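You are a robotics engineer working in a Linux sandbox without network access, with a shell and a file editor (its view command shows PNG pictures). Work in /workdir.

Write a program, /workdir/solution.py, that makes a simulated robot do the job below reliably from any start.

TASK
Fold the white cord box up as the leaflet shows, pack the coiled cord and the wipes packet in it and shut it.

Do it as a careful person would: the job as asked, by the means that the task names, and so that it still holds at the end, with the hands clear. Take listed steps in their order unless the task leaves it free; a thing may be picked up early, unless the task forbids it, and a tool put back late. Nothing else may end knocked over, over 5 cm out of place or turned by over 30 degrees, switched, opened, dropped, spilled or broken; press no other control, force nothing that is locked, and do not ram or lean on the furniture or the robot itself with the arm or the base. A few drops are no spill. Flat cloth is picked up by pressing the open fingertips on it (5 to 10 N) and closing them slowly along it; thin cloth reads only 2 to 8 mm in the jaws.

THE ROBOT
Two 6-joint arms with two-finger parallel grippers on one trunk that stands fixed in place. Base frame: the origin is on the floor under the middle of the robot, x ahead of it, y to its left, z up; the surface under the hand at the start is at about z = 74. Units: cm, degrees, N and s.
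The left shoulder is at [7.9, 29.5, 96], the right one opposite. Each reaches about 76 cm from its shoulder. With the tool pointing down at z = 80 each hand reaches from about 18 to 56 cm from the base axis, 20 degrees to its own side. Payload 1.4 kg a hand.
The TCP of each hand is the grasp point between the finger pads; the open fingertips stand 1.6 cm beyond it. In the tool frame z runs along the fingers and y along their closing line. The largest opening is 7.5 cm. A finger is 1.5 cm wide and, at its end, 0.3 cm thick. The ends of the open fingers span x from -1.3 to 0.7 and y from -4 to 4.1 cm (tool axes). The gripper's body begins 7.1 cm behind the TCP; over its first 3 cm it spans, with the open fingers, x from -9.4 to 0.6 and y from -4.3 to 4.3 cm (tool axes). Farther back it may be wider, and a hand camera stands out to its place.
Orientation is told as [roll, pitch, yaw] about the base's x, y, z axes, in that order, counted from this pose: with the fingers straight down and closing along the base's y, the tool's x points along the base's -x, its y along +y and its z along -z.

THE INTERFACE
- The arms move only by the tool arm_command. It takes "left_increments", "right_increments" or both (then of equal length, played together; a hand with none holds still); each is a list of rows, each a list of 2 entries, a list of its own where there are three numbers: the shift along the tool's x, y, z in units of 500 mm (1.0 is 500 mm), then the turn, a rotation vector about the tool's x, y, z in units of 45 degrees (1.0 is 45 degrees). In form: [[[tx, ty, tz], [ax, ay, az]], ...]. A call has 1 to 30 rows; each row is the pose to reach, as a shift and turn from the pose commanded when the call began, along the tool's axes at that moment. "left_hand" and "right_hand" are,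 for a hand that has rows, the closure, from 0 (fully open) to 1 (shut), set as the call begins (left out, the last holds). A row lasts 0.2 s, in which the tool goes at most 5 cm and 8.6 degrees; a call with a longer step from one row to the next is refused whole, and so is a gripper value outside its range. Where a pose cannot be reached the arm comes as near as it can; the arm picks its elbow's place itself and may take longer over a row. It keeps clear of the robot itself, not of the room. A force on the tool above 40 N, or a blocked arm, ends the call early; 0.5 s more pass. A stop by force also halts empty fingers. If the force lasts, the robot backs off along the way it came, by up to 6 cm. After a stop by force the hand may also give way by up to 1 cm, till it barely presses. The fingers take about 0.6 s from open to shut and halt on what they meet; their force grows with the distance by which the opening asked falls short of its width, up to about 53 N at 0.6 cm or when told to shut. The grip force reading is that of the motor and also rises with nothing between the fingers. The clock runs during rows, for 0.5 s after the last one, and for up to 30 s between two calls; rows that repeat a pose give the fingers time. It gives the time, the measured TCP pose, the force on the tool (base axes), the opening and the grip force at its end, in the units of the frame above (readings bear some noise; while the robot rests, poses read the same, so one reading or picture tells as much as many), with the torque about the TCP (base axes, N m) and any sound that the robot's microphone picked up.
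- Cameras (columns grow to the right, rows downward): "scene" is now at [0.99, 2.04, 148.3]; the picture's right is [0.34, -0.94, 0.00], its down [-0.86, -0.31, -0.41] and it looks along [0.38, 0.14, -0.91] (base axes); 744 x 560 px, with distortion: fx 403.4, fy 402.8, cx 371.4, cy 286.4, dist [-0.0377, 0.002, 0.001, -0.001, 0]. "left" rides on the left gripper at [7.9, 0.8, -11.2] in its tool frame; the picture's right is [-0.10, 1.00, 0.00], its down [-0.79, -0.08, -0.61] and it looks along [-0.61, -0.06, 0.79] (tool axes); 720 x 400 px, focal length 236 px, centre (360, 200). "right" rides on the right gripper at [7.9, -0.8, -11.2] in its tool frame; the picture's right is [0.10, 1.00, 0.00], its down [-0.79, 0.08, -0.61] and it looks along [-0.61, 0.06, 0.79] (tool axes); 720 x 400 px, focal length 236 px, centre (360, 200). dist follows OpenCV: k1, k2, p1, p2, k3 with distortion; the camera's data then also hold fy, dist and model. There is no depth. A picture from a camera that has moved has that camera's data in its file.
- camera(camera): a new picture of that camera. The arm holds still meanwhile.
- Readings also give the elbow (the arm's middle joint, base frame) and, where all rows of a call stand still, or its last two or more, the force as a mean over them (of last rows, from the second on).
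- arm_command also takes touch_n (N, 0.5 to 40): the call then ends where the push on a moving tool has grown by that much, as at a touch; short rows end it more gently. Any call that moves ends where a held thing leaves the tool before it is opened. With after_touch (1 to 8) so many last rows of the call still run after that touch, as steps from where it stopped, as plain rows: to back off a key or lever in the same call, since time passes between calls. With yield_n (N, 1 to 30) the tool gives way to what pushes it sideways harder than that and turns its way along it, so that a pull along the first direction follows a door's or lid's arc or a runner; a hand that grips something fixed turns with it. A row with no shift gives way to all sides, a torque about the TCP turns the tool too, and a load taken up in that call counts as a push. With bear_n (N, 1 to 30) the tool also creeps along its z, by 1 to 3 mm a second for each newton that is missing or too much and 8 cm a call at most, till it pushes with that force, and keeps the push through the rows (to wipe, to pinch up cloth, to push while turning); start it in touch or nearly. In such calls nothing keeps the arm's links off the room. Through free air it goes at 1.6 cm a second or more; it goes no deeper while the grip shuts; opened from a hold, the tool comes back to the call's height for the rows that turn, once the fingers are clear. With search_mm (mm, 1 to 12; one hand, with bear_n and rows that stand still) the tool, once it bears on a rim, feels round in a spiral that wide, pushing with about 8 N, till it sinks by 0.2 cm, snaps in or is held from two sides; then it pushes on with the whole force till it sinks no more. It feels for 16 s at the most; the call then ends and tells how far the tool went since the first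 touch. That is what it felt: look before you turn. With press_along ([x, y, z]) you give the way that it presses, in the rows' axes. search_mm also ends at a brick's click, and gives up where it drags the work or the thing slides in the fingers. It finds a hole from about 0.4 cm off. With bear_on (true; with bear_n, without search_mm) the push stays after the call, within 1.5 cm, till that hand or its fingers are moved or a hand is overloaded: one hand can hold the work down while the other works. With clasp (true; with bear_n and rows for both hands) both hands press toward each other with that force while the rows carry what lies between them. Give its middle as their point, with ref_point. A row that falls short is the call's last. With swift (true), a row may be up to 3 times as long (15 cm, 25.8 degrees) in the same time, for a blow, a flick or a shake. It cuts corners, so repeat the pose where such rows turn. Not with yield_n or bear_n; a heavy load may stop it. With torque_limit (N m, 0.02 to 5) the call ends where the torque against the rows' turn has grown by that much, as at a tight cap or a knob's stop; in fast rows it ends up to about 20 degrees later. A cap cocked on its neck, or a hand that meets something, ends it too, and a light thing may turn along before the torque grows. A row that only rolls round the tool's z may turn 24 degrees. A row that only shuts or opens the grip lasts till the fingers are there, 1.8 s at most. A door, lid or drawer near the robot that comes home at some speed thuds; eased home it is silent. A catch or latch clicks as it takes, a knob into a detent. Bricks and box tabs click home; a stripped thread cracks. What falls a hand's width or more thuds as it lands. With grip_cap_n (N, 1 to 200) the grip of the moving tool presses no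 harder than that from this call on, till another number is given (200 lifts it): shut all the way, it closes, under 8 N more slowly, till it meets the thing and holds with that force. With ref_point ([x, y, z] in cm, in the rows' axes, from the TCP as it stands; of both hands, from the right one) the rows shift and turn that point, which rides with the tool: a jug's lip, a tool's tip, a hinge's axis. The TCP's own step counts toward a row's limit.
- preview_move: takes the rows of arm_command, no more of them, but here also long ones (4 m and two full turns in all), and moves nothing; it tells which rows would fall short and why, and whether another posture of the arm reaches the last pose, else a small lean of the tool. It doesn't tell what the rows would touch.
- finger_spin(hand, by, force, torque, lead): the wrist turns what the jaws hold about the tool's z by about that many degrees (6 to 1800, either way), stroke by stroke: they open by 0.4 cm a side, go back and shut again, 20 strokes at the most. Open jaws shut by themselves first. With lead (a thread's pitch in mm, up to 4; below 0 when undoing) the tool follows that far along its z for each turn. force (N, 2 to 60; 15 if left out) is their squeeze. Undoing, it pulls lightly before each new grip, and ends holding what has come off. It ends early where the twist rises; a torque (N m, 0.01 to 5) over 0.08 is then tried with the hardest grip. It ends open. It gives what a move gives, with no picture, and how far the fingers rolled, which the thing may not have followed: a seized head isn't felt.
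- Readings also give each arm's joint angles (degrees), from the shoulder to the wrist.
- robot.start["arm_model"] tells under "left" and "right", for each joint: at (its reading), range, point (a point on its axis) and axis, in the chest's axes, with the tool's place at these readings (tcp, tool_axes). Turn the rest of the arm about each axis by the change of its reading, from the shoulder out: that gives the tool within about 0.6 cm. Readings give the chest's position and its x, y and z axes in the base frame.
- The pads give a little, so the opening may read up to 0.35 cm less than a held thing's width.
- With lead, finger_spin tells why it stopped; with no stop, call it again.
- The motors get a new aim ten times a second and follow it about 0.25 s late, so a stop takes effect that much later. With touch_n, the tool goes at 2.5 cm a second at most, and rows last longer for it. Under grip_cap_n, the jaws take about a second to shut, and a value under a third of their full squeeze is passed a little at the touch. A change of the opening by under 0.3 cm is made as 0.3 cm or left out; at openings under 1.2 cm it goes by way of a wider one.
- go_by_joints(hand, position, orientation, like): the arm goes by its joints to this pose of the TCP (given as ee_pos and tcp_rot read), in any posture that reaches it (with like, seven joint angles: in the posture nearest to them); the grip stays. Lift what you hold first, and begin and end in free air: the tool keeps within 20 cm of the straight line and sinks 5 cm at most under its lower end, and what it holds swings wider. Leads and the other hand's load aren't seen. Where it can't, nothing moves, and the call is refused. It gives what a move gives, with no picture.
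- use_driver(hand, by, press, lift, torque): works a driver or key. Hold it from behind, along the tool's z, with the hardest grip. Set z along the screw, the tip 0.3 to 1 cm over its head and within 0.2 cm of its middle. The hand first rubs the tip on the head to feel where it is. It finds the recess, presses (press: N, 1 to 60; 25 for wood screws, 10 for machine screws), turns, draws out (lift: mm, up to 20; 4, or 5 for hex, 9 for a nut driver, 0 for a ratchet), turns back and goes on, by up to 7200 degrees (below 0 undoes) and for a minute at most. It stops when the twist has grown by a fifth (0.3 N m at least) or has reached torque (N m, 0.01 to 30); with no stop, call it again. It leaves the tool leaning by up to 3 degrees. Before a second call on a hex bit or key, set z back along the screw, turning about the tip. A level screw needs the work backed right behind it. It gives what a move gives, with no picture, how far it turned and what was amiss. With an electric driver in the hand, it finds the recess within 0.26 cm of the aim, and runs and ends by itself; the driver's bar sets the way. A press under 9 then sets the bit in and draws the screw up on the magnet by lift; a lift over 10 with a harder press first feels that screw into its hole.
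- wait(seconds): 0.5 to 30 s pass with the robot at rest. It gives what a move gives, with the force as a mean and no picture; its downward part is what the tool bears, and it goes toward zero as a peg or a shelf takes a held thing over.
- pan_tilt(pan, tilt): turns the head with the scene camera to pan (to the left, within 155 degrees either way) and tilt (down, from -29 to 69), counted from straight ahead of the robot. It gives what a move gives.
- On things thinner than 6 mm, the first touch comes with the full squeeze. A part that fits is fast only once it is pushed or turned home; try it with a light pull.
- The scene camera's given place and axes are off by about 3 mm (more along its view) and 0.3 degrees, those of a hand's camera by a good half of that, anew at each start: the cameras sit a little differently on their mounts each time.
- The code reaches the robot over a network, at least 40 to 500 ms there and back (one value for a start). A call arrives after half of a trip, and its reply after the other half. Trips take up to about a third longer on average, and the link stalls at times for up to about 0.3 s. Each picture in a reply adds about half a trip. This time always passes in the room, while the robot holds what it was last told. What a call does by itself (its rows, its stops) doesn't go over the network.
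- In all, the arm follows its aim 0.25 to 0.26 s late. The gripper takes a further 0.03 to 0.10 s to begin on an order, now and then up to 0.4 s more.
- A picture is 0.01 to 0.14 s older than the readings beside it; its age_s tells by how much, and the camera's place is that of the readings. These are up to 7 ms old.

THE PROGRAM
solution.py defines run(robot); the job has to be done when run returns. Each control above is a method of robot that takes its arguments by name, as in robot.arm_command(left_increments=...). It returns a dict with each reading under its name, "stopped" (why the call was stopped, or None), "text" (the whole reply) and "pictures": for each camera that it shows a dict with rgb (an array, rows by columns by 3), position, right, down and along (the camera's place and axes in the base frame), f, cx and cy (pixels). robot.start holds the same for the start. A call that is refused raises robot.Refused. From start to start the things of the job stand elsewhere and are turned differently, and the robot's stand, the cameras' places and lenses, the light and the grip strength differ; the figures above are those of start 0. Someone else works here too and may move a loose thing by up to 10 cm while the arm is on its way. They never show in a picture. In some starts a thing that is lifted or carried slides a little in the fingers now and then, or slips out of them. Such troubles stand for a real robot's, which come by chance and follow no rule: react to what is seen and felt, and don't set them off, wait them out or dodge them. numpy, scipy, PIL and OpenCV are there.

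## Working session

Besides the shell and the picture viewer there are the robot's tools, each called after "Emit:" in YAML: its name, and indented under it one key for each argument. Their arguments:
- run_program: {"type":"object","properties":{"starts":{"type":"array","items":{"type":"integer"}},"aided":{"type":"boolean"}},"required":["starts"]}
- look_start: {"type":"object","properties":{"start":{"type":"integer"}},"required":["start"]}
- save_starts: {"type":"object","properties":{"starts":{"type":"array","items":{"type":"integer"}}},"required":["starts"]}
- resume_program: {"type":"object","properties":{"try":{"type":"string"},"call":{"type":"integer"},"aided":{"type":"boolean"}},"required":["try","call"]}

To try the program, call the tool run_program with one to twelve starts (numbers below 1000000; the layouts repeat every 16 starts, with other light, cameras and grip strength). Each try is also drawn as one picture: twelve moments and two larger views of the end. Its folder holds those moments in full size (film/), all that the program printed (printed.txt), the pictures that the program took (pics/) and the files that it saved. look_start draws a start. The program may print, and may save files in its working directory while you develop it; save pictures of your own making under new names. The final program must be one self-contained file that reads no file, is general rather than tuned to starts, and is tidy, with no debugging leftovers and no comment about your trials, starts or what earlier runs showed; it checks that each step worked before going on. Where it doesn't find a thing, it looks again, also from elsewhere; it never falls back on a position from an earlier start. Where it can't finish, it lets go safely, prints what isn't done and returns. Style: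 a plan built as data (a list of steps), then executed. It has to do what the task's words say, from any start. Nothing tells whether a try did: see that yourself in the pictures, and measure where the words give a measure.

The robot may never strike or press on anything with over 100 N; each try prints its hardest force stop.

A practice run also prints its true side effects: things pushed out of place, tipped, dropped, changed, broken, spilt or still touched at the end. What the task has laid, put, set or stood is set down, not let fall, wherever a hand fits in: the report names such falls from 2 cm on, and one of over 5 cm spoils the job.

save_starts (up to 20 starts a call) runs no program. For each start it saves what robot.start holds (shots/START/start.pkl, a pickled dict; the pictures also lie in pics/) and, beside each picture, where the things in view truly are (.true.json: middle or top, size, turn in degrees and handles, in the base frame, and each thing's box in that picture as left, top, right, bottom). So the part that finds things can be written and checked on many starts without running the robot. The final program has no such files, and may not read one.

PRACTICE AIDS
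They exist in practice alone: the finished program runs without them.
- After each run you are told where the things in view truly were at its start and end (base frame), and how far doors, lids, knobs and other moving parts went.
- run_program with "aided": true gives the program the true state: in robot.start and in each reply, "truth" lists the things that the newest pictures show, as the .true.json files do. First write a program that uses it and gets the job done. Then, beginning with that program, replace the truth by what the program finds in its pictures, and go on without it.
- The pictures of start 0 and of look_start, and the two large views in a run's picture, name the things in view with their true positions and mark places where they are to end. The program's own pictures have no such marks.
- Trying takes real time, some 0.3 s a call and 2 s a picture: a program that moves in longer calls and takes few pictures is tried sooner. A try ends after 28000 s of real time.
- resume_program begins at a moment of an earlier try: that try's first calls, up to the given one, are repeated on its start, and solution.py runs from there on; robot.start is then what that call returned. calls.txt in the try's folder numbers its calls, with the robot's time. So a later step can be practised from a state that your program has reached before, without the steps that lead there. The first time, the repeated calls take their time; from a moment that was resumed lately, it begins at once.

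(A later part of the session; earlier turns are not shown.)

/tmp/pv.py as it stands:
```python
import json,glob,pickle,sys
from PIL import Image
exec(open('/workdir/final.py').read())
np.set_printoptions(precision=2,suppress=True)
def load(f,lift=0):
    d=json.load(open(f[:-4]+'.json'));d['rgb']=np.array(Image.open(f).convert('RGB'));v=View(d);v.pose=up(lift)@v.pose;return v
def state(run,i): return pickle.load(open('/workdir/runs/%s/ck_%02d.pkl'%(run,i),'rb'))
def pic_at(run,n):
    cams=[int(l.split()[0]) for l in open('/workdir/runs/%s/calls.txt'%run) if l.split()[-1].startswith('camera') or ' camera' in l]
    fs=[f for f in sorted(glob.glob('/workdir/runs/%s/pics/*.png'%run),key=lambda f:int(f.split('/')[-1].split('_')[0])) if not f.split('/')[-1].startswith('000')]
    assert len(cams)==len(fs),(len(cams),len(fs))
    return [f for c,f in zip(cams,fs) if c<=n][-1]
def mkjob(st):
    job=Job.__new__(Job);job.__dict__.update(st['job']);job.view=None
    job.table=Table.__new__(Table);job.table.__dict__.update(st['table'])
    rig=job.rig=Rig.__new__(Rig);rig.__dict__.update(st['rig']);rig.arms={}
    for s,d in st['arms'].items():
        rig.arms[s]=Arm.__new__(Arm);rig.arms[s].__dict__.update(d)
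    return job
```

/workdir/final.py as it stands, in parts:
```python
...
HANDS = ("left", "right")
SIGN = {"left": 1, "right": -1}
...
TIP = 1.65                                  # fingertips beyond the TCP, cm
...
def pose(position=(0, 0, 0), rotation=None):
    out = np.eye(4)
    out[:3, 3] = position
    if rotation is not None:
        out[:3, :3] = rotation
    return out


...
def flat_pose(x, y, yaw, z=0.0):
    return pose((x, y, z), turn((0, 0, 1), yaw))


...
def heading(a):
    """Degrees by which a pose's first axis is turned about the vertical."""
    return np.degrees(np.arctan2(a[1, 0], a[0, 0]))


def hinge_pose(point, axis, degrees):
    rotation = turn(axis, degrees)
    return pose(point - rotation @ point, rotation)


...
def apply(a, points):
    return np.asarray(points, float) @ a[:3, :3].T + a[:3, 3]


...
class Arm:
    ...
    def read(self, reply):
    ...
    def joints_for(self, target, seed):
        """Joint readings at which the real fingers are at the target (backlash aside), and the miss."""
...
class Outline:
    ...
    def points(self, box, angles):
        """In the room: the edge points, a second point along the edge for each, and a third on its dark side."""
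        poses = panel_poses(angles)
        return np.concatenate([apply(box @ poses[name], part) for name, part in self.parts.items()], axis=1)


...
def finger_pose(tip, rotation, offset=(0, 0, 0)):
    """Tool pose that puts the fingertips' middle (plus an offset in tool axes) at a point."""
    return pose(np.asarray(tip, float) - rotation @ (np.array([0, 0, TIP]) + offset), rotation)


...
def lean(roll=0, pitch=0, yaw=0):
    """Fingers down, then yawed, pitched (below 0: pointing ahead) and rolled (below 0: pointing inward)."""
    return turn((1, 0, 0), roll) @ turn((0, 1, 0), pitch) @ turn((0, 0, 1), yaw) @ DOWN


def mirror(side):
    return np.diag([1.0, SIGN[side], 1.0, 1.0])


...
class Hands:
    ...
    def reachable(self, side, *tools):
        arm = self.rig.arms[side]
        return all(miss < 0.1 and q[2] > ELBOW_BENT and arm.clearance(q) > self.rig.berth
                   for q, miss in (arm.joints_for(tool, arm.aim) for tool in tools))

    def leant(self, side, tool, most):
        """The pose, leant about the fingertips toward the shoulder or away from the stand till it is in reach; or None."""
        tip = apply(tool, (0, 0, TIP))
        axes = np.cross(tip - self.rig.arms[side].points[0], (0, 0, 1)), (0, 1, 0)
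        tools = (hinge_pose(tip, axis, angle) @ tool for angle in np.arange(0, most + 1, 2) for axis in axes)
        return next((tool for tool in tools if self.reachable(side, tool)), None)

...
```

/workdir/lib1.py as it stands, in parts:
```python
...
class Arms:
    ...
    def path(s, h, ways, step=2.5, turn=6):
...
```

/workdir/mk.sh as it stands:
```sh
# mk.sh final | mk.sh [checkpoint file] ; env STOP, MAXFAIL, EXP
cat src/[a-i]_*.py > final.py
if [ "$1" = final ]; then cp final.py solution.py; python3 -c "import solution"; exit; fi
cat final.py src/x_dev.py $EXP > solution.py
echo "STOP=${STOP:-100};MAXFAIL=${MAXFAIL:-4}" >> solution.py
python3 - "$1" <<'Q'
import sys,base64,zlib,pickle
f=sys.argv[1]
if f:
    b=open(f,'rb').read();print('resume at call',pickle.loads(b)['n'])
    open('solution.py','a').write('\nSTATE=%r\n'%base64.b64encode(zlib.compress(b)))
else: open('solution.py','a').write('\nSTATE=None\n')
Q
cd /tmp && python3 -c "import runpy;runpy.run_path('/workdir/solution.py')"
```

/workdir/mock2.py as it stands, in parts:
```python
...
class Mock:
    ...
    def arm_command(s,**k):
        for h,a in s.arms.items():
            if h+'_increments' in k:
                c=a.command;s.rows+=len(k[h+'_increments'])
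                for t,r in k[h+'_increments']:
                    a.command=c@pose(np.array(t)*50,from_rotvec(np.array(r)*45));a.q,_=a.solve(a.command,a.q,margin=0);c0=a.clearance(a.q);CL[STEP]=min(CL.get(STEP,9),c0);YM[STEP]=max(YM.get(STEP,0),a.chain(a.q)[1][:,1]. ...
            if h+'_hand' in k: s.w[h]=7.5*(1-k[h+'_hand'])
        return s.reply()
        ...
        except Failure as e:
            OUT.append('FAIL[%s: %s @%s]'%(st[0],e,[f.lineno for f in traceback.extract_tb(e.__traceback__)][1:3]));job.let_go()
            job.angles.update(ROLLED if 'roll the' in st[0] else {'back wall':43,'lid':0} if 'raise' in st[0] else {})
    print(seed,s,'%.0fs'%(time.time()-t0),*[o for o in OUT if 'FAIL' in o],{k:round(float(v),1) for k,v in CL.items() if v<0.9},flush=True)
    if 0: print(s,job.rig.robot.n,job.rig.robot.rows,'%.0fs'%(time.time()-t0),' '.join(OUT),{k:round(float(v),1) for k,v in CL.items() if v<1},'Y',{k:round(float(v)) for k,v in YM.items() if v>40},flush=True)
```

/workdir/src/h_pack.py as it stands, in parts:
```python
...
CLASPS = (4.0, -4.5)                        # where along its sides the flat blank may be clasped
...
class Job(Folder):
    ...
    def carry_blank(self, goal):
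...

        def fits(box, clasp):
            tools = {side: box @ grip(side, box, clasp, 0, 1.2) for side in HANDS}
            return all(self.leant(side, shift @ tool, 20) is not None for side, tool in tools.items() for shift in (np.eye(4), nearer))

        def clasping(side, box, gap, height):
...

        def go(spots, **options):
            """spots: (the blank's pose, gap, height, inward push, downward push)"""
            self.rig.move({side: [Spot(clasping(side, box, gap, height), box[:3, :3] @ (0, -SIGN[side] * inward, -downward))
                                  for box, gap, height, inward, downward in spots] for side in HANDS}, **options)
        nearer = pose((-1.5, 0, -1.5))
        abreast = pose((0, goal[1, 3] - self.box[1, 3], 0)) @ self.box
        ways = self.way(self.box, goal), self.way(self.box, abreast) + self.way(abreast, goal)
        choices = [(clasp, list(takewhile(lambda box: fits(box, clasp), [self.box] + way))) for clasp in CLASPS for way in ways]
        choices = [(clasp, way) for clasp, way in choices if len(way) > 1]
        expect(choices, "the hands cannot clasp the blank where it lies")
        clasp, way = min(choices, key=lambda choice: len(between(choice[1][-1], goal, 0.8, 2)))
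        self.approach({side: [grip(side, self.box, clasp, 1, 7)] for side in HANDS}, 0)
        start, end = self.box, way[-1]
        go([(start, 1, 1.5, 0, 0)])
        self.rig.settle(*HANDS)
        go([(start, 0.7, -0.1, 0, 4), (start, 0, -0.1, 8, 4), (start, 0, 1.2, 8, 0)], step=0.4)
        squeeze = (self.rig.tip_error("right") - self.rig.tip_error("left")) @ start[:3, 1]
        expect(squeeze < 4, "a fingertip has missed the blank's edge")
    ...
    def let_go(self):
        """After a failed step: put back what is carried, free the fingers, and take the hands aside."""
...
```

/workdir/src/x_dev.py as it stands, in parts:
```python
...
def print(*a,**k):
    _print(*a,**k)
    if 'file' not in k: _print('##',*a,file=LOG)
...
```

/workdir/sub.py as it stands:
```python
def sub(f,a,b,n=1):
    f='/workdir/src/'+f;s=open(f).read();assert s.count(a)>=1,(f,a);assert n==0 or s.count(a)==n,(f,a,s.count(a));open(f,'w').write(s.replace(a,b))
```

```bash
cd /workdir && python3 - <<'E'
s=open('mock2.py').read()
s=s.replace("CL[STEP]=min(CL.get(STEP,9),c0);","KEY=(STEP,h[0],[f.name+str(f.lineno) for f in traceback.extract_stack() if f.filename=='<string>'][0:2].__repr__()) if c0<1 else 0;CL[KEY]=min(CL.get(KEY,9),c0);")
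s=s.replace("job.let_go()\n","job.let_go();OUT.append('FAIL box %s %.1f'%(job.box[:2,3].round(1),heading(job.box)));break\n")
s=s.replace("for k,v in CL.items() if v<0.9}","for k,v in CL.items() if v<0.9 and k[0]!=3}")
open('mock2.py','w').write(s)
E
export OMP_NUM_THREADS=1 OPENBLAS_NUM_THREADS=1; (python3 mock2.py 16 80 208 $(seq 256 16 600) > /tmp/m1.txt 2>&1 & python3 mock2.py $(seq 608 16 1000) > /tmp/m2.txt 2>&1; wait); cat /tmp/m1.txt /tmp/m2.txt | grep -v -E "^[0-9]+ [0-9]+ [0-9]+s \{\}$" | cut -c1-260; cat /tmp/m1.txt /tmp/m2.txt | wc -l
```

```text
16 0 6s {(9, 'r', "['arrange1513', 'slide_box1564']"): 0.4}
80 0 7s {(6, 'l', "['fold_side1077', 'pry_side1104']"): 0.2}
208 0 7s {(6, 'l', "['fold_side1077', 'pry_side1104']"): 0.0}
256 0 1s FAIL[gauge the left hand in steep poses: the hands cannot clasp the blank where it lies @[1511, 58]] FAIL box [41.3 10.5] 65.0 {}
272 0 1s FAIL[gauge the left hand in steep poses: the hands cannot clasp the blank where it lies @[1511, 58]] FAIL box [41.3 10.5] 65.0 {}
304 0 7s {(5, 'r', "['fold_side1077', 'pry_side1104']"): 0.9, (9, 'r', "['arrange1513', 'slide_box1564']"): 0.6}
384 0 1s FAIL[gauge the left hand in steep poses: the hands cannot clasp the blank where it lies @[1511, 58]] FAIL box [41.3 10.5] 65.0 {}
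400 0 1s FAIL[gauge the left hand in steep poses: the hands cannot clasp the blank where it lies @[1511, 58]] FAIL box [41.3 10.5] 65.0 {}
432 0 7s {(5, 'r', "['fold_side1077', 'pry_side1104']"): 0.7}
448 0 1s FAIL[gauge the left hand in steep poses: the hands cannot clasp the blank where it lies @[1511, 58]] FAIL box [41.3 10.5] 65.0 {}
608 0 8s {(6, 'l', "['fold_side1077', 'pry_side1104']"): 0.4}
624 0 1s FAIL[gauge the left hand in steep poses: the hands cannot clasp the blank where it lies @[1511, 58]] FAIL box [41.3 10.5] 65.0 {}
672 0 7s {(5, 'r', "['fold_side1077', 'pry_side1104']"): 0.3, (6, 'r', "['fold_side1078', 'hold_at_once1036']"): 0.9, (9, 'r', "['arrange1513', 'slide_box1564']"): 0.3}
720 0 7s {(5, 'r', "['fold_side1077', 'pry_side1104']"): 0.2, (6, 'r', "['fold_side1078', 'hold_at_once1036']"): 0.7, (9, 'r', "['arrange1513', 'slide_box1564']"): 0.5}
752 0 1s FAIL[gauge the left hand in steep poses: the hands cannot clasp the blank where it lies @[1511, 58]] FAIL box [41.3 10.5] 65.0 {}
816 0 1s FAIL[gauge the left hand in steep poses: the hands cannot clasp the blank where it lies @[1511, 58]] FAIL box [41.3 10.5] 65.0 {}
848 0 7s {(5, 'r', "['fold_side1077', 'pry_side1104']"): 0.4, (6, 'r', "['fold_side1078', 'hold_at_once1036']"): 0.6, (7, 'r', "['fold_ear1133', 'follow958']"): 0.9, (7, 'r', "['fold_ear1135', 'follow958']"): 0.9, (9, 'r', "['arrange1513', 'slide_box1564']"): 
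880 0 7s {(6, 'l', "['fold_side1077', 'pry_side1104']"): 0.6}
960 0 1s FAIL[gauge the left hand in steep poses: the hands cannot clasp the blank where it lies @[1511, 58]] FAIL box [41.3 10.5] 65.0 {}
976 0 1s FAIL[gauge the left hand in steep poses: the hands cannot clasp the blank where it lies @[1511, 58]] FAIL box [41.3 10.5] 65.0 {}
50
```

```bash
cd /workdir && cat > /tmp/p.py <<'E'
exec(open('/tmp/pv.py').read())
errs=pickle.load(open('/workdir/errs.pkl','rb'))
job=mkjob(state('091_start70',3))
def grip(side, box, clasp, gap, height,k=0.4):
    twist = -k * SIGN[side] * heading(box)
    return mirror(side) @ finger_pose((clasp, 13.27 + gap, height), lean(-5, 0, twist)) @ mirror(side)
nearer = pose((-1.5, 0, -1.5))
box=flat_pose(41.3,10.5,65,74)
def need(side,tool):
    tip = apply(tool, (0, 0, TIP))
    axes = np.cross(tip - job.rig.arms[side].points[0], (0, 0, 1)), (0, 1, 0)
    return next((a for a in range(0,42,2) for ax in axes if job.reachable(side,hinge_pose(tip,ax,a)@tool)),99)
for side in HANDS:
  for clasp in (4,0,-4.5):
   for k in (0.4,0.55):
    N=[]
    for e in errs[::2]:
        job.rig.arms[side].error=e[side]*1.15
        N.append(max(need(side,s@box@grip(side,box,clasp,0,1.2,k)) for s in (np.eye(4),nearer)))
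    print(side,clasp,k,N)
arm=job.rig.arms['right'];print(arm.joints_for(box@grip('right',box,-4.5,0,1.2),arm.aim),arm.limits.T)
E
python3 /tmp/p.py
```

```text
left 4 0.4 [0, 0, 0, 0, 0, 0, 0, 0, 0, 0, 0, 0, 0, 0, 0, 0, 0]
left 4 0.55 [0, 0, 0, 0, 0, 0, 0, 0, 0, 0, 0, 0, 0, 0, 0, 0, 0]
left 0 0.4 [0, 0, 0, 0, 0, 0, 0, 0, 0, 0, 0, 0, 0, 0, 0, 0, 0]
left 0 0.55 [0, 0, 0, 0, 0, 0, 0, 0, 0, 0, 0, 0, 0, 0, 0, 0, 0]
left -4.5 0.4 [0, 0, 0, 0, 0, 0, 2, 2, 0, 0, 0, 0, 0, 0, 0, 0, 0]
left -4.5 0.55 [0, 0, 2, 0, 2, 2, 4, 4, 0, 2, 4, 2, 0, 0, 0, 0, 0]
right 4 0.4 [36, 38, 32, 40, 34, 36, 36, 40, 38, 32, 34, 36, 34, 36, 34, 36, 36]
right 4 0.55 [36, 38, 32, 40, 34, 36, 36, 40, 38, 32, 34, 36, 34, 36, 34, 36, 36]
right 0 0.4 [28, 30, 26, 32, 26, 28, 28, 32, 30, 24, 26, 28, 26, 28, 26, 28, 28]
right 0 0.55 [28, 30, 26, 32, 26, 28, 28, 32, 30, 24, 26, 28, 26, 28, 26, 28, 28]
right -4.5 0.4 [20, 20, 16, 22, 18, 20, 20, 24, 20, 16, 16, 20, 16, 20, 18, 18, 20]
right -4.5 0.55 [20, 20, 16, 22, 18, 20, 20, 24, 22, 16, 16, 20, 18, 20, 18, 20, 20]
(array([32.8 , 73.65, 35.94, 62.05, 83.57, -6.83]), np.float64(4.016572574210302)) [[-148.  -88.    2.  -88.    2. -118.]
 [ 173.  118.  175.   88.  178.  118.]]
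```

```bash
cd /workdir && cat > /tmp/e.py <<'E'
import sys
sys.path.insert(0,'/workdir')
from sub import sub
sub('h_pack.py','''        def fits(box, clasp):
            tools = {side: box @ grip(side, box, clasp, 0, 1.2) for side in HANDS}
            return all(self.leant(side, shift @ tool, 20) is not None for side, tool in tools.items() for shift in (np.eye(4), nearer))
''','''        def fits(box, clasp, most):
            tools = {side: box @ grip(side, box, clasp, 0, 1.2) for side in HANDS}
            return all(self.leant(side, shift @ tool, most) is not None for side, tool in tools.items() for shift in (np.eye(4), nearer))

        def carries(most):
            """Each clasp and way that moves the blank with the hands leaning no more than this."""
            found = [(clasp, list(takewhile(lambda box: fits(box, clasp, most), [self.box] + way))) for clasp in CLASPS for way in ways]
            return [(clasp, way) for clasp, way in found if len(way) > 1]
''')
sub('h_pack.py','''        choices = [(clasp, list(takewhile(lambda box: fits(box, clasp), [self.box] + way))) for clasp in CLASPS for way in ways]
        choices = [(clasp, way) for clasp, way in choices if len(way) > 1]
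''','''        choices = carries(20) or carries(28) or carries(38)
''')
E
python3 /tmp/e.py && bash mk.sh && cat src/x_dev.py | head -90; export OMP_NUM_THREADS=1 OPENBLAS_NUM_THREADS=1; (python3 mock2.py 256 272 384 400 448 624 > /tmp/m1.txt 2>&1 & python3 mock2.py 752 816 960 976  > /tmp/m2.txt 2>&1; wait); cat /tmp/m1.txt /tmp/m2.txt | cut -c1-200
```

```text
# ======== DEV
import pickle, time, sys, traceback
np.set_printoptions(precision=2, suppress=True, linewidth=200)
SHORT={'left side':'Ls','right side':'Rs','left front ear':'Lf','right front ear':'Rf','left back ear':'Lb','right back ear':'Rb','front wall':'F','wall top':'T','inner wall':'I','back wall':'B','lid':'D','left lid wing':'Lw','right lid wing':'Rw','lid flap':'P'}
DEV={'job':None,'truth':None,'step':-1,'t0':time.time()}
LOG=open('log.txt','w',buffering=1)
def log(*a): print(*a,file=LOG)
_print=print
def print(*a,**k):
    _print(*a,**k)
    if 'file' not in k: _print('##',*a,file=LOG)
def truth_box(truth):
    T={t['name'][15:]:t for t in truth if t['name'].startswith('white cord box')}
    a=[];b=[]
    for n,p in (('left side',(0,8.42)),('right side',(0,-8.42)),('front wall',(-6.27,0)),('back wall',(6.23,0))):
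        if n in T: a.append(p);b.append(T[n]['pivot'][:2])
    a.append((0,0));b.append(T['']['centre'][:2])
    a=np.array(a);b=np.array(b);A=a-a.mean(0);B=b-b.mean(0)
    yaw=np.degrees(np.arctan2((A[:,0]*B[:,1]-A[:,1]*B[:,0]).sum(),(A*B).sum()))
    c=b.mean(0)-turn((0,0,1),yaw)[:2,:2]@a.mean(0)
    return c[0],c[1],yaw
def told(things=False):
    tr=DEV['truth'];s=''
    if tr:
        T={t['name'][15:]:t for t in tr if t['name'].startswith('white cord box')}
        s+=' '.join('%s%.0f'%(SHORT[n],T[n]['now']) for n in SHORT if n in T and abs(T[n]['now'])>1.5)
        if '' in T: s+=' | %.1f %.1f %.1f y%.1f t%s'%(*T['']['centre'],truth_box(tr)[2],T['']['tilt'])
        if things:
            for t in tr:
                if t['name'] in('coiled cord','wipes packet'): s+=' %s(%.1f %.1f %.1f y%.0f t%s)'%(t['name'][0].upper(),*t['centre'],t['yaw'],t['tilt'])
    return s
def where():
    f=sys._getframe(2);out=[]
    while f:
        if isinstance(f.f_locals.get('self'),Hands) and f.f_code.co_name[0]!='<' and f.f_code.co_name not in('go','follow'): out.append('%s:%d'%(f.f_code.co_name,f.f_lineno))
        f=f.f_back
    return '>'.join(x if i==len(out[:3])-1 or i==0 else x.split(':')[0] for i,x in enumerate(out[:3][::-1]))
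class Counted:
    def __init__(s,robot,n=0): s.r=robot;s.n=n;s.start=robot.start;s.Refused=robot.Refused
    def __getattr__(s,k):
        f=getattr(s.r,k)
        def g(**kw):
            r=f(**kw);s.n+=1
            if k=='preview_move':
                if 'other arm' in r['text'] or not DEV.get('pv'): log('   PREVIEW',s.n,r['text'][:400].replace('\n',' / '));DEV['pv']=1
                return r
            if r.get('truth'): DEV['truth']=r['truth']
            DEV['sides']=[h for h in HANDS if h+'_increments' in kw];DEV['kind']=k
            for l in re.findall('heard.*',r['text']): log('   SOUND',s.n,l[:100]);DEV.setdefault('sounds',[]).append((s.n,l[7:40]))
            if 'out of reach' in r['text']: log('   SHORT',s.n,r['text'][:1500].replace('\n',' / '),'SENT',{h:a.sent.round(1) for h,a in DEV['job'].rig.arms.items()})
            if r.get('stopped'): log('   STOP',s.n,r['stopped'][:150])
            return r
        return g
_take=Rig.take
def take(self,reply):
    r=_take(self,reply);job=DEV['job']
    if job is not None and job.box is not None and DEV['kind']=='arm_command':
        s='';w=where()
        for h in DEV['sides']:
            a=self.arms[h];F=job.frame@mirror(h);t=np.linalg.inv(F)@a.true_pose()@[0,0,TIP,1];e=F[:3,:3].T@self.tip_error(h);p=F[:3,:3].T@a.push
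            s+=' %s(%.1f %.1f %.1f) e(%.1f %.1f %.1f) p(%.0f %.0f %.0f) w%.2f'%(h[0],*t[:3],*e,*p,a.width)
        log(self.robot.n,w,s,'|',told('pack' in w or 'pick' in w or 'put_down' in w))
    return r
Rig.take=take
_locate=Hands.locate
def locate(self):
    _locate(self)
    log(self.rig.robot.n,'LOC %.1f %.1f y%.1f'%(*self.box[:2,3],heading(self.box)),' '.join('%s%.0f'%(SHORT[n],self.angles[n]) for n in SHORT if n in self.angles),'||',told(True))
Hands.locate=locate
_sight=Rig.sight
def sight(self,side,box,angles):
    a=self.arms[side];g=a.seen_pose(a.q,a.play,a.error);ok=_sight(self,side,box,angles)
    if ok:
        d=inverse(g)@a.sightings[-1][2];e=inverse(a.seen_pose(a.q,a.play,a.error))@a.sightings[-1][2]
        log(self.robot.n,'SIGHT',side,to_rotvec(d[:3,:3]).round(1),d[:3,3].round(2),'after',to_rotvec(e[:3,:3]).round(1),e[:3,3].round(2))
    else: log(self.robot.n,'SIGHT',side,'failed')
    return ok
Rig.sight=sight
_shift=Arm.shift_camera
def shift_camera(self,d):
    log('DEPTH',self.side,'%.2f'%d);_shift(self,d)
Arm.shift_camera=shift_camera
_spot=Job.spot_thing
def spot_thing(self,name,view,lift=0.0):
    f=_spot(self,name,view,lift)
    if view is not self.view or f is None or lift: log(self.rig.robot.n,'THING',name,None if f is None else '%.1f %.1f y%.0f'%(*f[:2,3],heading(f)),'||',told(True).split('|')[-1])
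    return f
Job.spot_thing=spot_thing
256 0 9s {}
272 0 9s {}
384 0 9s {}
400 0 9s {}
448 0 9s {}
624 0 9s {}
752 0 8s {(6, 'l', "['fold_side1077', 'pry_side1104']"): 0.8}
816 0 9s {}
960 0 9s {}
976 0 9s {}
```

```bash
cd /workdir && bash mk.sh final && ls -la solution.py final.py final_v2.py && cmp solution.py final.py && python3 -c "import ast;ast.parse(open('solution.py').read())" && diff final_v2.py solution.py
```

```text
-rw-r--r-- 1 agent agent 92109 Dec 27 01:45 final.py
-rw-r--r-- 1 agent agent 91763 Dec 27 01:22 final_v2.py
-rw-r--r-- 1 agent agent 92109 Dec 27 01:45 solution.py
1092,1093c1092,1094
<         """Lift the side's cut edge by friction, and turn a fingertip in under it."""
<         u, v, push, slant = 4.0, 13.1, (0, -8, 0), turn((0, 0, 1), -20)
---
>         """Lift the side's cut edge by friction, and turn a fingertip in under it; farther along it if the robot's stand is near."""
>         beside = apply(self.box, (0, 19 * SIGN[side], 0))
>         u, v, push, slant = 4.0 + np.clip(32.8 - beside[0], 0, 1.2), 13.1, (0, -8, 0), turn((0, 0, 1), -20)
1444c1445
<     return {"flat": flat_pose(np.clip(33, table.near + 4, table.far - 28), max(0, table.right + 21), 0, TABLE_Z),
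---
>     return {"flat": flat_pose(np.clip(33, table.near + 4, table.far - 27.4), max(0, table.right + 21), 0, TABLE_Z),
1531c1532
<         def fits(box, clasp):
---
>         def fits(box, clasp, most):
1533c1534,1539
<             return all(self.leant(side, shift @ tool, 20) is not None for side, tool in tools.items() for shift in (np.eye(4), nearer))
---
>             return all(self.leant(side, shift @ tool, most) is not None for side, tool in tools.items() for shift in (np.eye(4), nearer))
> 
>         def carries(most):
>             """Each clasp and way that moves the blank with the hands leaning no more than this."""
>             found = [(clasp, list(takewhile(lambda box: fits(box, clasp, most), [self.box] + way))) for clasp in CLASPS for way in ways]
>             return [(clasp, way) for clasp, way in found if len(way) > 1]
1547,1548c1553
<         choices = [(clasp, list(takewhile(lambda box: fits(box, clasp), [self.box] + way))) for clasp in CLASPS for way in ways]
<         choices = [(clasp, way) for clasp, way in choices if len(way) > 1]
---
>         choices = carries(20) or carries(28) or carries(38)
```

Emit:
run_program:
  starts: [144,160,166,135,136,137,138,139,140,141,142,143]

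```text
start 144: the program ran to its end; ended at 1204 s after 828 calls; force stops 0; side effects: none; picture: runs/095_start144/film.png
truly, at the start (base frame, cm): white cord box middle [41.3, 10.5, 74.1], turned -25.0 degrees; coiled cord middle [23.4, 23.4, 74.8], turned -84.0 degrees; white cord box inside top [41.4, 10.6, 74.3], turned -25.0 degrees; wipes packet middle [29.8, -12.3, 74.8], turned -50.0 degrees; white cord box left lid wing middle [39.7, 30.0, 74.1], turned to 0.0 degrees (shut 90.0, open 0.0); white cord box inner wall middle [35.4, -2.2, 74.1], turned to 0.0 degrees (shut 90.0, open 0.0); white cord box left back ear middle [35.2, 22.8, 74.1], turned to 0.0 degrees (shut 90.0, open 0.0); white cord box wall top middle [36.5, 0.2, 74.1], turned to -0.0 degrees (shut 90.0, open 0.0); white cord box left front ear middle [27.8, 7.0, 74.1], turned to -0.0 degrees (shut 90.0, open 0.0); white cord box front wall middle [37.7, 2.7, 74.1], turned to -0.0 degrees (shut 90.0, open 0.0); white cord box lid middle [48.3, 25.7, 74.1], turned to -0.0 degrees (shut 90.0, open 0.0); white cord box back wall middle [44.9, 18.3, 74.1], turned to -0.0 degrees (shut 90.0, open 0.0); white cord box lid flap middle [51.6, 32.6, 74.1], turned to 0.0 degrees (shut 90.0, open 0.0); white cord box left side middle [31.5, 15.0, 74.1], turned to -0.0 degrees (shut 90.0, open 0.0); white cord box right front ear middle [47.3, -2.1, 74.1], turned to -0.0 degrees (shut 90.0, open 0.0); white cord box right lid wing middle [57.2, 21.8, 74.1], turned to 0.0 degrees (shut 90.0, open 0.0)
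truly, at the end (base frame, cm): coiled cord middle [37.1, 4.4, 75.1], turned 165.0 degrees; white cord box inside top [34.1, 3.8, 74.3], turned 1.0 degrees; orange patch cord middle [29.3, -41.0, 74.2]; orange plug middle [42.9, -38.6, 74.5], turned -90.0 degrees; orange plug middle [42.9, -43.4, 74.5], turned -90.0 degrees; blue patch cord middle [28.9, -50.4, 74.2]; blue plug middle [42.5, -48.0, 74.5], turned -90.0 degrees; blue plug middle [42.5, -52.8, 74.5], turned -90.0 degrees; white cord box back wall middle [34.0, 10.0, 76.5], turned to 87.4 degrees (shut 90.0, open 0.0); teal plug middle [42.9, -57.4, 74.5], turned -90.0 degrees; light source middle [56.8, -51.0, 78.6], turned -90.0 degrees; white cord box lid middle [34.1, 4.3, 78.7], turned to 93.8 degrees (shut 90.0, open 0.0); white cord box left lid wing middle [26.1, 3.9, 77.0], turned to 88.9 degrees (shut 90.0, open 0.0); white cord box wall top middle [34.2, -2.3, 78.9], turned to 82.7 degrees (shut 90.0, open 0.0); white cord box left side middle [25.6, 3.5, 76.5], turned to 89.4 degrees (shut 90.0, open 0.0); white cord box front wall middle [34.2, -2.7, 76.5], turned to 89.4 degrees (shut 90.0, open 0.0)
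truly, parts that move: white cord box left lid wing turns from 90 (shut) to 0 (open) degrees: 0 at the start, 0 to 150.6 on the way, 88.9 at the end; white cord box inner wall turns from 90 (shut) to 0 (open) degrees: 0 at the start, 0 to 109.4 on the way, 96.4 at the end; white cord box left back ear turns from 90 (shut) to 0 (open) degrees: 0 at the start, -10.1 to 164.4 on the way, 89.3 at the end; white cord box wall top turns from 90 (shut) to 0 (open) degrees: -0 at the start, -0 to 97.9 on the way, 82.7 at the end; white cord box left front ear turns from 90 (shut) to 0 (open) degrees: -0 at the start, -10.1 to 163.3 on the way, 89.6 at the end; white cord box front wall turns from 90 (shut) to 0 (open) degrees: -0 at the start, -0.1 to 93.1 on the way, 89.4 at the end; white cord box lid turns from 90 (shut) to 0 (open) degrees: -0 at the start, -5.4 to 93.8 on the way, 93.8 at the end; white cord box back wall turns from 90 (shut) to 0 (open) degrees: -0 at the start, -8.8 to 90.6 on the way, 87.4 at the end
The box is folded, packed and shut.

start 160: the program ran to its end; ended at 1117 s after 834 calls; force stops 0; side effects: none; picture: runs/095_start160/film.png
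truly, at the start (base frame, cm): white cord box middle [41.3, 10.5, 74.1], turned -25.0 degrees; coiled cord middle [23.4, 23.4, 74.8], turned -84.0 degrees; white cord box inside top [41.4, 10.6, 74.3], turned -25.0 degrees; wipes packet middle [29.8, -12.3, 74.8], turned -50.0 degrees; white cord box left back ear middle [35.2, 22.8, 74.1], turned to 0.0 degrees (shut 90.0, open 0.0); white cord box left lid wing middle [39.7, 30.0, 74.1], turned to 0.0 degrees (shut 90.0, open 0.0); white cord box left side middle [31.5, 15.0, 74.1], turned to -0.0 degrees (shut 90.0, open 0.0); orange patch cord middle [29.3, -41.0, 74.2]; white cord box back wall middle [44.9, 18.3, 74.1], turned to -0.0 degrees (shut 90.0, open 0.0); white cord box lid middle [48.3, 25.7, 74.1], turned to -0.0 degrees (shut 90.0, open 0.0); blue patch cord middle [28.9, -50.4, 74.2]; orange plug middle [42.9, -38.6, 74.5], turned -90.0 degrees; orange plug middle [42.9, -43.4, 74.5], turned -90.0 degrees; white cord box left front ear middle [27.8, 7.0, 74.1], turned to -0.0 degrees (shut 90.0, open 0.0); blue plug middle [42.5, -48.0, 74.5], turned -90.0 degrees; white cord box lid flap middle [51.6, 32.6, 74.1], turned to 0.0 degrees (shut 90.0, open 0.0)
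truly, at the end (base frame, cm): coiled cord middle [36.1, 3.8, 75.1], turned 157.0 degrees; white cord box inside top [33.5, 4.1, 74.3], turned 0.0 degrees; orange patch cord middle [29.3, -41.0, 74.2]; orange plug middle [42.9, -38.6, 74.5], turned -90.0 degrees; orange plug middle [42.9, -43.4, 74.5], turned -90.0 degrees; blue patch cord middle [28.9, -50.4, 74.2]; blue plug middle [42.5, -48.0, 74.5], turned -90.0 degrees; blue plug middle [42.5, -52.8, 74.5], turned -90.0 degrees; white cord box back wall middle [33.6, 10.3, 76.5], turned to 87.4 degrees (shut 90.0, open 0.0); teal plug middle [42.9, -57.4, 74.5], turned -90.0 degrees; white cord box lid middle [33.5, 4.7, 78.7], turned to 94.3 degrees (shut 90.0, open 0.0); light source middle [56.8, -51.0, 78.6], turned -90.0 degrees; white cord box left lid wing middle [25.5, 4.5, 76.9], turned to 88.9 degrees (shut 90.0, open 0.0); white cord box left side middle [25.1, 4.0, 76.5], turned to 89.5 degrees (shut 90.0, open 0.0); white cord box wall top middle [33.5, -2.0, 78.9], turned to 82.1 degrees (shut 90.0, open 0.0); white cord box front wall middle [33.5, -2.3, 76.5], turned to 89.4 degrees (shut 90.0, open 0.0)
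truly, parts that move: white cord box left back ear turns from 90 (shut) to 0 (open) degrees: 0 at the start, -9.2 to 164.3 on the way, 89.3 at the end; white cord box left lid wing turns from 90 (shut) to 0 (open) degrees: 0 at the start, 0 to 151.7 on the way, 88.9 at the end; white cord box left side turns from 90 (shut) to 0 (open) degrees: -0 at the start, -0.2 to 139 on the way, 89.5 at the end; white cord box back wall turns from 90 (shut) to 0 (open) degrees: -0 at the start, -10.4 to 90.6 on the way, 87.4 at the end; white cord box lid turns from 90 (shut) to 0 (open) degrees: -0 at the start, -5.4 to 94.3 on the way, 94.3 at the end; white cord box left front ear turns from 90 (shut) to 0 (open) degrees: -0 at the start, -9.3 to 163.2 on the way, 89.6 at the end; white cord box lid flap turns from 90 (shut) to 0 (open) degrees: 0 at the start, -16.3 to 105.1 on the way, 85.3 at the end; white cord box right side turns from 90 (shut) to 0 (open) degrees: -0 at the start, -0 to 139.6 on the way, 89.5 at the end
The box is folded, packed and shut.

start 166: the program ran to its end; ended at 1319 s after 854 calls; force stops 0; side effects: none; picture: runs/095_start166/film.png
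truly, at the start (base frame, cm): white cord box middle [44.5, -0.5, 74.1], turned -84.0 degrees; coiled cord middle [49.1, 23.3, 74.8], turned -87.0 degrees; white cord box inside top [44.7, -0.5, 74.3], turned -84.0 degrees; wipes packet middle [49.2, -22.5, 74.8], turned 90.0 degrees; white cord box left front ear middle [34.6, 9.2, 74.1], turned to -0.0 degrees (shut 90.0, open 0.0); white cord box left side middle [43.4, 10.2, 74.1], turned to 0.0 degrees (shut 90.0, open 0.0); white cord box wall top middle [33.3, -1.8, 74.1], turned to -0.0 degrees (shut 90.0, open 0.0); white cord box inner wall middle [30.6, -2.1, 74.1], turned to -0.0 degrees (shut 90.0, open 0.0); white cord box front wall middle [35.9, -1.5, 74.1], turned to -0.0 degrees (shut 90.0, open 0.0); white cord box right front ear middle [36.9, -12.2, 74.1], turned to -0.0 degrees (shut 90.0, open 0.0); white cord box right side middle [45.7, -11.3, 74.1], turned to 0.0 degrees (shut 90.0, open 0.0); white cord box left back ear middle [51.9, 11.1, 74.1], turned to 0.0 degrees (shut 90.0, open 0.0); white cord box back wall middle [53.1, 0.4, 74.1], turned to -0.0 degrees (shut 90.0, open 0.0); white cord box right back ear middle [54.2, -10.3, 74.1], turned to 0.0 degrees (shut 90.0, open 0.0); white cord box left lid wing middle [60.4, 10.9, 74.1], turned to 0.0 degrees (shut 90.0, open 0.0); white cord box lid middle [61.1, 1.3, 74.1], turned to -0.0 degrees (shut 90.0, open 0.0)
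truly, at the end (base frame, cm): coiled cord middle [41.2, 4.5, 75.1], turned 153.0 degrees; white cord box inside top [38.3, 5.1, 74.3], turned -6.0 degrees; orange patch cord middle [44.3, -46.0, 74.2]; white cord box back wall middle [38.9, 11.2, 76.5], turned to 87.5 degrees (shut 90.0, open 0.0); blue patch cord middle [43.9, -55.4, 74.2]; white cord box left lid wing middle [30.3, 6.2, 76.8], turned to 88.7 degrees (shut 90.0, open 0.0); white cord box lid middle [38.3, 5.6, 78.6], turned to 95.3 degrees (shut 90.0, open 0.0); white cord box left side middle [29.9, 5.8, 76.5], turned to 89.7 degrees (shut 90.0, open 0.0); orange plug middle [57.9, -43.6, 74.5], turned -90.0 degrees; orange plug middle [57.9, -48.4, 74.5], turned -90.0 degrees; white cord box wall top middle [37.6, -1.0, 78.9], turned to 82.7 degrees (shut 90.0, open 0.0); blue plug middle [57.5, -53.0, 74.5], turned -90.0 degrees; white cord box right side middle [46.6, 4.1, 76.5], turned to 89.7 degrees (shut 90.0, open 0.0); white cord box front wall middle [37.6, -1.3, 76.5], turned to 89.4 degrees (shut 90.0, open 0.0); white cord box lid flap middle [37.7, -0.2, 76.4], turned to 84.4 degrees (shut 90.0, open 0.0); blue plug middle [57.5, -57.8, 74.5], turned -90.0 degrees
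truly, parts that move: white cord box left front ear turns from 90 (shut) to 0 (open) degrees: -0 at the start, -9.7 to 161.5 on the way, 89.6 at the end; white cord box left side turns from 90 (shut) to 0 (open) degrees: 0 at the start, -0.2 to 139.2 on the way, 89.7 at the end; white cord box wall top turns from 90 (shut) to 0 (open) degrees: -0 at the start, -0 to 97.7 on the way, 82.7 at the end; white cord box inner wall turns from 90 (shut) to 0 (open) degrees: -0 at the start, -0 to 109.4 on the way, 96.4 at the end; white cord box front wall turns from 90 (shut) to 0 (open) degrees: -0 at the start, -0.2 to 92.9 on the way, 89.4 at the end; white cord box right front ear turns from 90 (shut) to 0 (open) degrees: -0 at the start, -10.7 to 157.3 on the way, 89.6 at the end; white cord box right side turns from 90 (shut) to 0 (open) degrees: 0 at the start, 0 to 139.6 on the way, 89.7 at the end; white cord box left back ear turns from 90 (shut) to 0 (open) degrees: 0 at the start, -9.7 to 163 on the way, 89.3 at the end
The box is folded, packed and shut.

start 135: the program ran to its end; ended at 1122 s after 837 calls; force stops 0; side effects: none; picture: runs/095_start135/film.png
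truly, at the start (base frame, cm): white cord box middle [37.6, 4.3, 74.1], turned -90.0 degrees; coiled cord middle [31.8, 30.9, 74.8], turned -27.0 degrees; white cord box inside top [37.8, 4.3, 74.3], turned -90.0 degrees; wipes packet middle [41.3, -20.2, 74.8], turned -118.0 degrees; white cord box right front ear middle [28.8, -6.5, 74.1], turned to -0.0 degrees (shut 90.0, open 0.0); white cord box wall top middle [26.3, 4.2, 74.1], turned to -0.0 degrees (shut 90.0, open 0.0); white cord box front wall middle [29.0, 4.2, 74.1], turned to -0.0 degrees (shut 90.0, open 0.0); white cord box inner wall middle [23.6, 4.2, 74.1], turned to 0.0 degrees (shut 90.0, open 0.0); white cord box right side middle [37.6, -6.5, 74.1], turned to -0.0 degrees (shut 90.0, open 0.0); white cord box right back ear middle [46.2, -6.5, 74.1], turned to 0.0 degrees (shut 90.0, open 0.0); white cord box left front ear middle [28.7, 15.0, 74.1], turned to -0.0 degrees (shut 90.0, open 0.0); white cord box back wall middle [46.2, 4.3, 74.1], turned to -0.0 degrees (shut 90.0, open 0.0); white cord box left side middle [37.6, 15.0, 74.1], turned to -0.0 degrees (shut 90.0, open 0.0); white cord box left back ear middle [46.1, 15.0, 74.1], turned to 0.0 degrees (shut 90.0, open 0.0); white cord box right lid wing middle [54.6, -5.4, 74.1], turned to 0.0 degrees (shut 90.0, open 0.0); white cord box lid middle [54.3, 4.3, 74.1], turned to -0.0 degrees (shut 90.0, open 0.0)
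truly, at the end (base frame, cm): coiled cord middle [36.7, 4.0, 75.1], turned 163.0 degrees; white cord box inside top [34.0, 4.1, 74.3], turned 0.0 degrees; orange patch cord middle [34.3, -36.0, 74.2]; blue patch cord middle [33.9, -45.4, 74.2]; orange plug middle [47.9, -33.6, 74.5], turned -90.0 degrees; orange plug middle [47.9, -38.4, 74.5], turned -90.0 degrees; blue plug middle [47.5, -43.0, 74.5], turned -90.0 degrees; blue plug middle [47.5, -47.8, 74.5], turned -90.0 degrees; white cord box back wall middle [34.1, 10.3, 76.5], turned to 87.4 degrees (shut 90.0, open 0.0); teal plug middle [47.9, -52.4, 74.5], turned -90.0 degrees; white cord box lid middle [34.0, 4.6, 78.6], turned to 94.6 degrees (shut 90.0, open 0.0); white cord box left lid wing middle [26.1, 4.4, 76.9], turned to 88.6 degrees (shut 90.0, open 0.0); light source middle [61.8, -46.0, 78.6], turned -90.0 degrees; white cord box left side middle [25.6, 3.9, 76.5], turned to 89.6 degrees (shut 90.0, open 0.0); white cord box wall top middle [34.0, -2.1, 78.9], turned to 86.1 degrees (shut 90.0, open 0.0); white cord box front wall middle [34.0, -2.4, 76.5], turned to 89.4 degrees (shut 90.0, open 0.0)
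truly, parts that move: white cord box right front ear turns from 90 (shut) to 0 (open) degrees: -0 at the start, -10.4 to 153.1 on the way, 89.6 at the end; white cord box wall top turns from 90 (shut) to 0 (open) degrees: -0 at the start, -0 to 99.2 on the way, 86.1 at the end; white cord box front wall turns from 90 (shut) to 0 (open) degrees: -0 at the start, -0 to 93.2 on the way, 89.4 at the end; white cord box inner wall turns from 90 (shut) to 0 (open) degrees: 0 at the start, 0 to 107.7 on the way, 93 at the end; white cord box right side turns from 90 (shut) to 0 (open) degrees: -0 at the start, -0 to 139.5 on the way, 89.6 at the end; white cord box right back ear turns from 90 (shut) to 0 (open) degrees: 0 at the start, -10.3 to 160.9 on the way, 89.3 at the end; white cord box left front ear turns from 90 (shut) to 0 (open) degrees: -0 at the start, -8.5 to 163.5 on the way, 89.6 at the end; white cord box back wall turns from 90 (shut) to 0 (open) degrees: -0 at the start, -12 to 90.5 on the way, 87.4 at the end
The box is folded, packed and shut.

start 136: the program ran to its end; ended at 1115 s after 837 calls; force stops 0; side effects: none; picture: runs/095_start136/film.png
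truly, at the start (base frame, cm): white cord box middle [31.4, 11.6, 74.1], turned -97.0 degrees; coiled cord middle [28.1, 36.0, 74.8], turned 48.0 degrees; white cord box inside top [31.5, 11.6, 74.3], turned -97.0 degrees; wipes packet middle [30.9, -12.9, 74.8], turned -6.0 degrees; white cord box right side middle [30.0, 0.9, 74.1], turned to -0.0 degrees (shut 90.0, open 0.0); white cord box right front ear middle [21.3, 2.0, 74.1], turned to -0.0 degrees (shut 90.0, open 0.0); white cord box right back ear middle [38.5, -0.1, 74.1], turned to 0.0 degrees (shut 90.0, open 0.0); white cord box front wall middle [22.8, 12.7, 74.1], turned to -0.0 degrees (shut 90.0, open 0.0); white cord box wall top middle [20.1, 13.0, 74.1], turned to -0.0 degrees (shut 90.0, open 0.0); white cord box back wall middle [39.9, 10.6, 74.1], turned to -0.0 degrees (shut 90.0, open 0.0); white cord box inner wall middle [17.5, 13.4, 74.1], turned to 0.0 degrees (shut 90.0, open 0.0); white cord box left side middle [32.7, 22.3, 74.1], turned to -0.0 degrees (shut 90.0, open 0.0); white cord box right lid wing middle [47.0, -0.1, 74.1], turned to 0.0 degrees (shut 90.0, open 0.0); white cord box left front ear middle [23.9, 23.4, 74.1], turned to -0.0 degrees (shut 90.0, open 0.0); white cord box left back ear middle [41.2, 21.2, 74.1], turned to 0.0 degrees (shut 90.0, open 0.0); white cord box lid middle [48.0, 9.5, 74.1], turned to -0.0 degrees (shut 90.0, open 0.0)
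truly, at the end (base frame, cm): coiled cord middle [35.9, 4.4, 75.1], turned -6.0 degrees; white cord box inside top [33.3, 4.0, 74.3], turned 1.0 degrees; orange patch cord middle [29.3, -31.0, 74.2]; blue patch cord middle [28.9, -40.4, 74.2]; blue plug middle [42.5, -38.0, 74.5], turned -90.0 degrees; orange plug middle [42.9, -33.4, 74.5], turned -90.0 degrees; orange plug middle [42.9, -28.6, 74.5], turned -90.0 degrees; blue plug middle [42.5, -42.8, 74.5], turned -90.0 degrees; teal plug middle [42.9, -47.4, 74.5], turned -90.0 degrees; white cord box back wall middle [33.2, 10.2, 76.5], turned to 87.3 degrees (shut 90.0, open 0.0); light source middle [56.8, -41.0, 78.6], turned -90.0 degrees; white cord box lid middle [33.3, 4.5, 78.8], turned to 93.3 degrees (shut 90.0, open 0.0); white cord box left lid wing middle [25.3, 4.2, 77.0], turned to 87.7 degrees (shut 90.0, open 0.0); green plug middle [42.5, -61.6, 74.5], turned -90.0 degrees; white cord box left side middle [24.9, 3.8, 76.5], turned to 89.3 degrees (shut 90.0, open 0.0); white cord box wall top middle [33.3, -2.1, 78.9], turned to 80.9 degrees (shut 90.0, open 0.0)
truly, parts that move: white cord box right side turns from 90 (shut) to 0 (open) degrees: -0 at the start, -0 to 139.1 on the way, 89.3 at the end; white cord box right front ear turns from 90 (shut) to 0 (open) degrees: -0 at the start, -9.6 to 158 on the way, 89.6 at the end; white cord box right back ear turns from 90 (shut) to 0 (open) degrees: 0 at the start, -9.6 to 163.2 on the way, 89.3 at the end; white cord box front wall turns from 90 (shut) to 0 (open) degrees: -0 at the start, -0 to 93 on the way, 89.5 at the end; white cord box wall top turns from 90 (shut) to 0 (open) degrees: -0 at the start, -0 to 97.9 on the way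, 80.9 at the end; white cord box back wall turns from 90 (shut) to 0 (open) degrees: -0 at the start, -11.7 to 90.5 on the way, 87.3 at the end; white cord box inner wall turns from 90 (shut) to 0 (open) degrees: 0 at the start, 0 to 108.9 on the way, 98.1 at the end; white cord box left side turns from 90 (shut) to 0 (open) degrees: -0 at the start, -0.2 to 137.9 on the way, 89.3 at the end
The box is folded, packed and shut.

start 137: the program ran to its end; ended at 1193 s after 838 calls; force stops 0; side effects: none; picture: runs/095_start137/film.png
truly, at the start (base frame, cm): white cord box middle [29.4, 15.6, 74.1], turned -108.0 degrees; coiled cord middle [49.0, 33.3, 74.8], turned -151.0 degrees; white cord box inside top [29.6, 15.5, 74.3], turned -108.0 degrees; wipes packet middle [22.5, -16.3, 74.8], turned -30.0 degrees; white cord box right side middle [26.0, 5.3, 74.1], turned to 0.0 degrees (shut 90.0, open 0.0); white cord box right back ear middle [34.1, 2.7, 74.1], turned to 0.0 degrees (shut 90.0, open 0.0); white cord box right front ear middle [17.6, 8.2, 74.1], turned to -0.0 degrees (shut 90.0, open 0.0); white cord box left front ear middle [24.4, 28.6, 74.1], turned to -0.0 degrees (shut 90.0, open 0.0); white cord box left side middle [32.8, 25.8, 74.1], turned to -0.0 degrees (shut 90.0, open 0.0); white cord box right lid wing middle [42.5, 1.0, 74.1], turned to 0.0 degrees (shut 90.0, open 0.0); white cord box back wall middle [37.6, 12.8, 74.1], turned to -0.0 degrees (shut 90.0, open 0.0); white cord box front wall middle [21.2, 18.3, 74.1], turned to -0.0 degrees (shut 90.0, open 0.0); white cord box wall top middle [18.7, 19.1, 74.1], turned to -0.0 degrees (shut 90.0, open 0.0); white cord box left back ear middle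 [40.9, 23.0, 74.1], turned to 0.0 degrees (shut 90.0, open 0.0); white cord box inner wall middle [16.2, 20.0, 74.1], turned to -0.0 degrees (shut 90.0, open 0.0); white cord box lid middle [45.3, 10.3, 74.1], turned to -0.0 degrees (shut 90.0, open 0.0)
truly, at the end (base frame, cm): coiled cord middle [35.5, 4.5, 75.1], turned 165.0 degrees; white cord box inside top [33.1, 4.2, 74.3], turned 0.0 degrees; wipes packet middle [27.8, 3.7, 75.1], turned 91.0 degrees; orange patch cord middle [29.3, -31.0, 74.2]; blue patch cord middle [28.9, -40.4, 74.2]; blue plug middle [42.5, -38.0, 74.5], turned -90.0 degrees; orange plug middle [42.9, -33.4, 74.5], turned -90.0 degrees; orange plug middle [42.9, -28.6, 74.5], turned -90.0 degrees; blue plug middle [42.5, -42.8, 74.5], turned -90.0 degrees; teal plug middle [42.9, -47.4, 74.5], turned -90.0 degrees; white cord box back wall middle [33.1, 10.4, 76.5], turned to 87.5 degrees (shut 90.0, open 0.0); light source middle [56.8, -41.0, 78.6], turned -90.0 degrees; white cord box lid middle [33.1, 4.8, 78.6], turned to 94.6 degrees (shut 90.0, open 0.0); white cord box left lid wing middle [25.1, 4.5, 76.9], turned to 88.8 degrees (shut 90.0, open 0.0); green plug middle [42.5, -61.6, 74.5], turned -90.0 degrees; white cord box left side middle [24.7, 4.0, 76.5], turned to 89.5 degrees (shut 90.0, open 0.0)
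truly, parts that move: white cord box right side turns from 90 (shut) to 0 (open) degrees: 0 at the start, 0 to 139.1 on the way, 89.5 at the end; white cord box right back ear turns from 90 (shut) to 0 (open) degrees: 0 at the start, -9.5 to 163.8 on the way, 89.3 at the end; white cord box right front ear turns from 90 (shut) to 0 (open) degrees: -0 at the start, -9.5 to 156.4 on the way, 89.6 at the end; white cord box left front ear turns from 90 (shut) to 0 (open) degrees: -0 at the start, -8.8 to 163.4 on the way, 89.6 at the end; white cord box left side turns from 90 (shut) to 0 (open) degrees: -0 at the start, -0.2 to 138.7 on the way, 89.5 at the end; white cord box right lid wing turns from 90 (shut) to 0 (open) degrees: 0 at the start, -0.3 to 149.6 on the way, 88.6 at the end; white cord box back wall turns from 90 (shut) to 0 (open) degrees: -0 at the start, -11.5 to 90.5 on the way, 87.5 at the end; white cord box front wall turns from 90 (shut) to 0 (open) degrees: -0 at the start, -0 to 93.6 on the way, 89.4 at the end
The box is folded, packed and shut.

start 138: the program ran to its end; ended at 1247 s after 853 calls; force stops 0; side effects: none; picture: runs/095_start138/film.png
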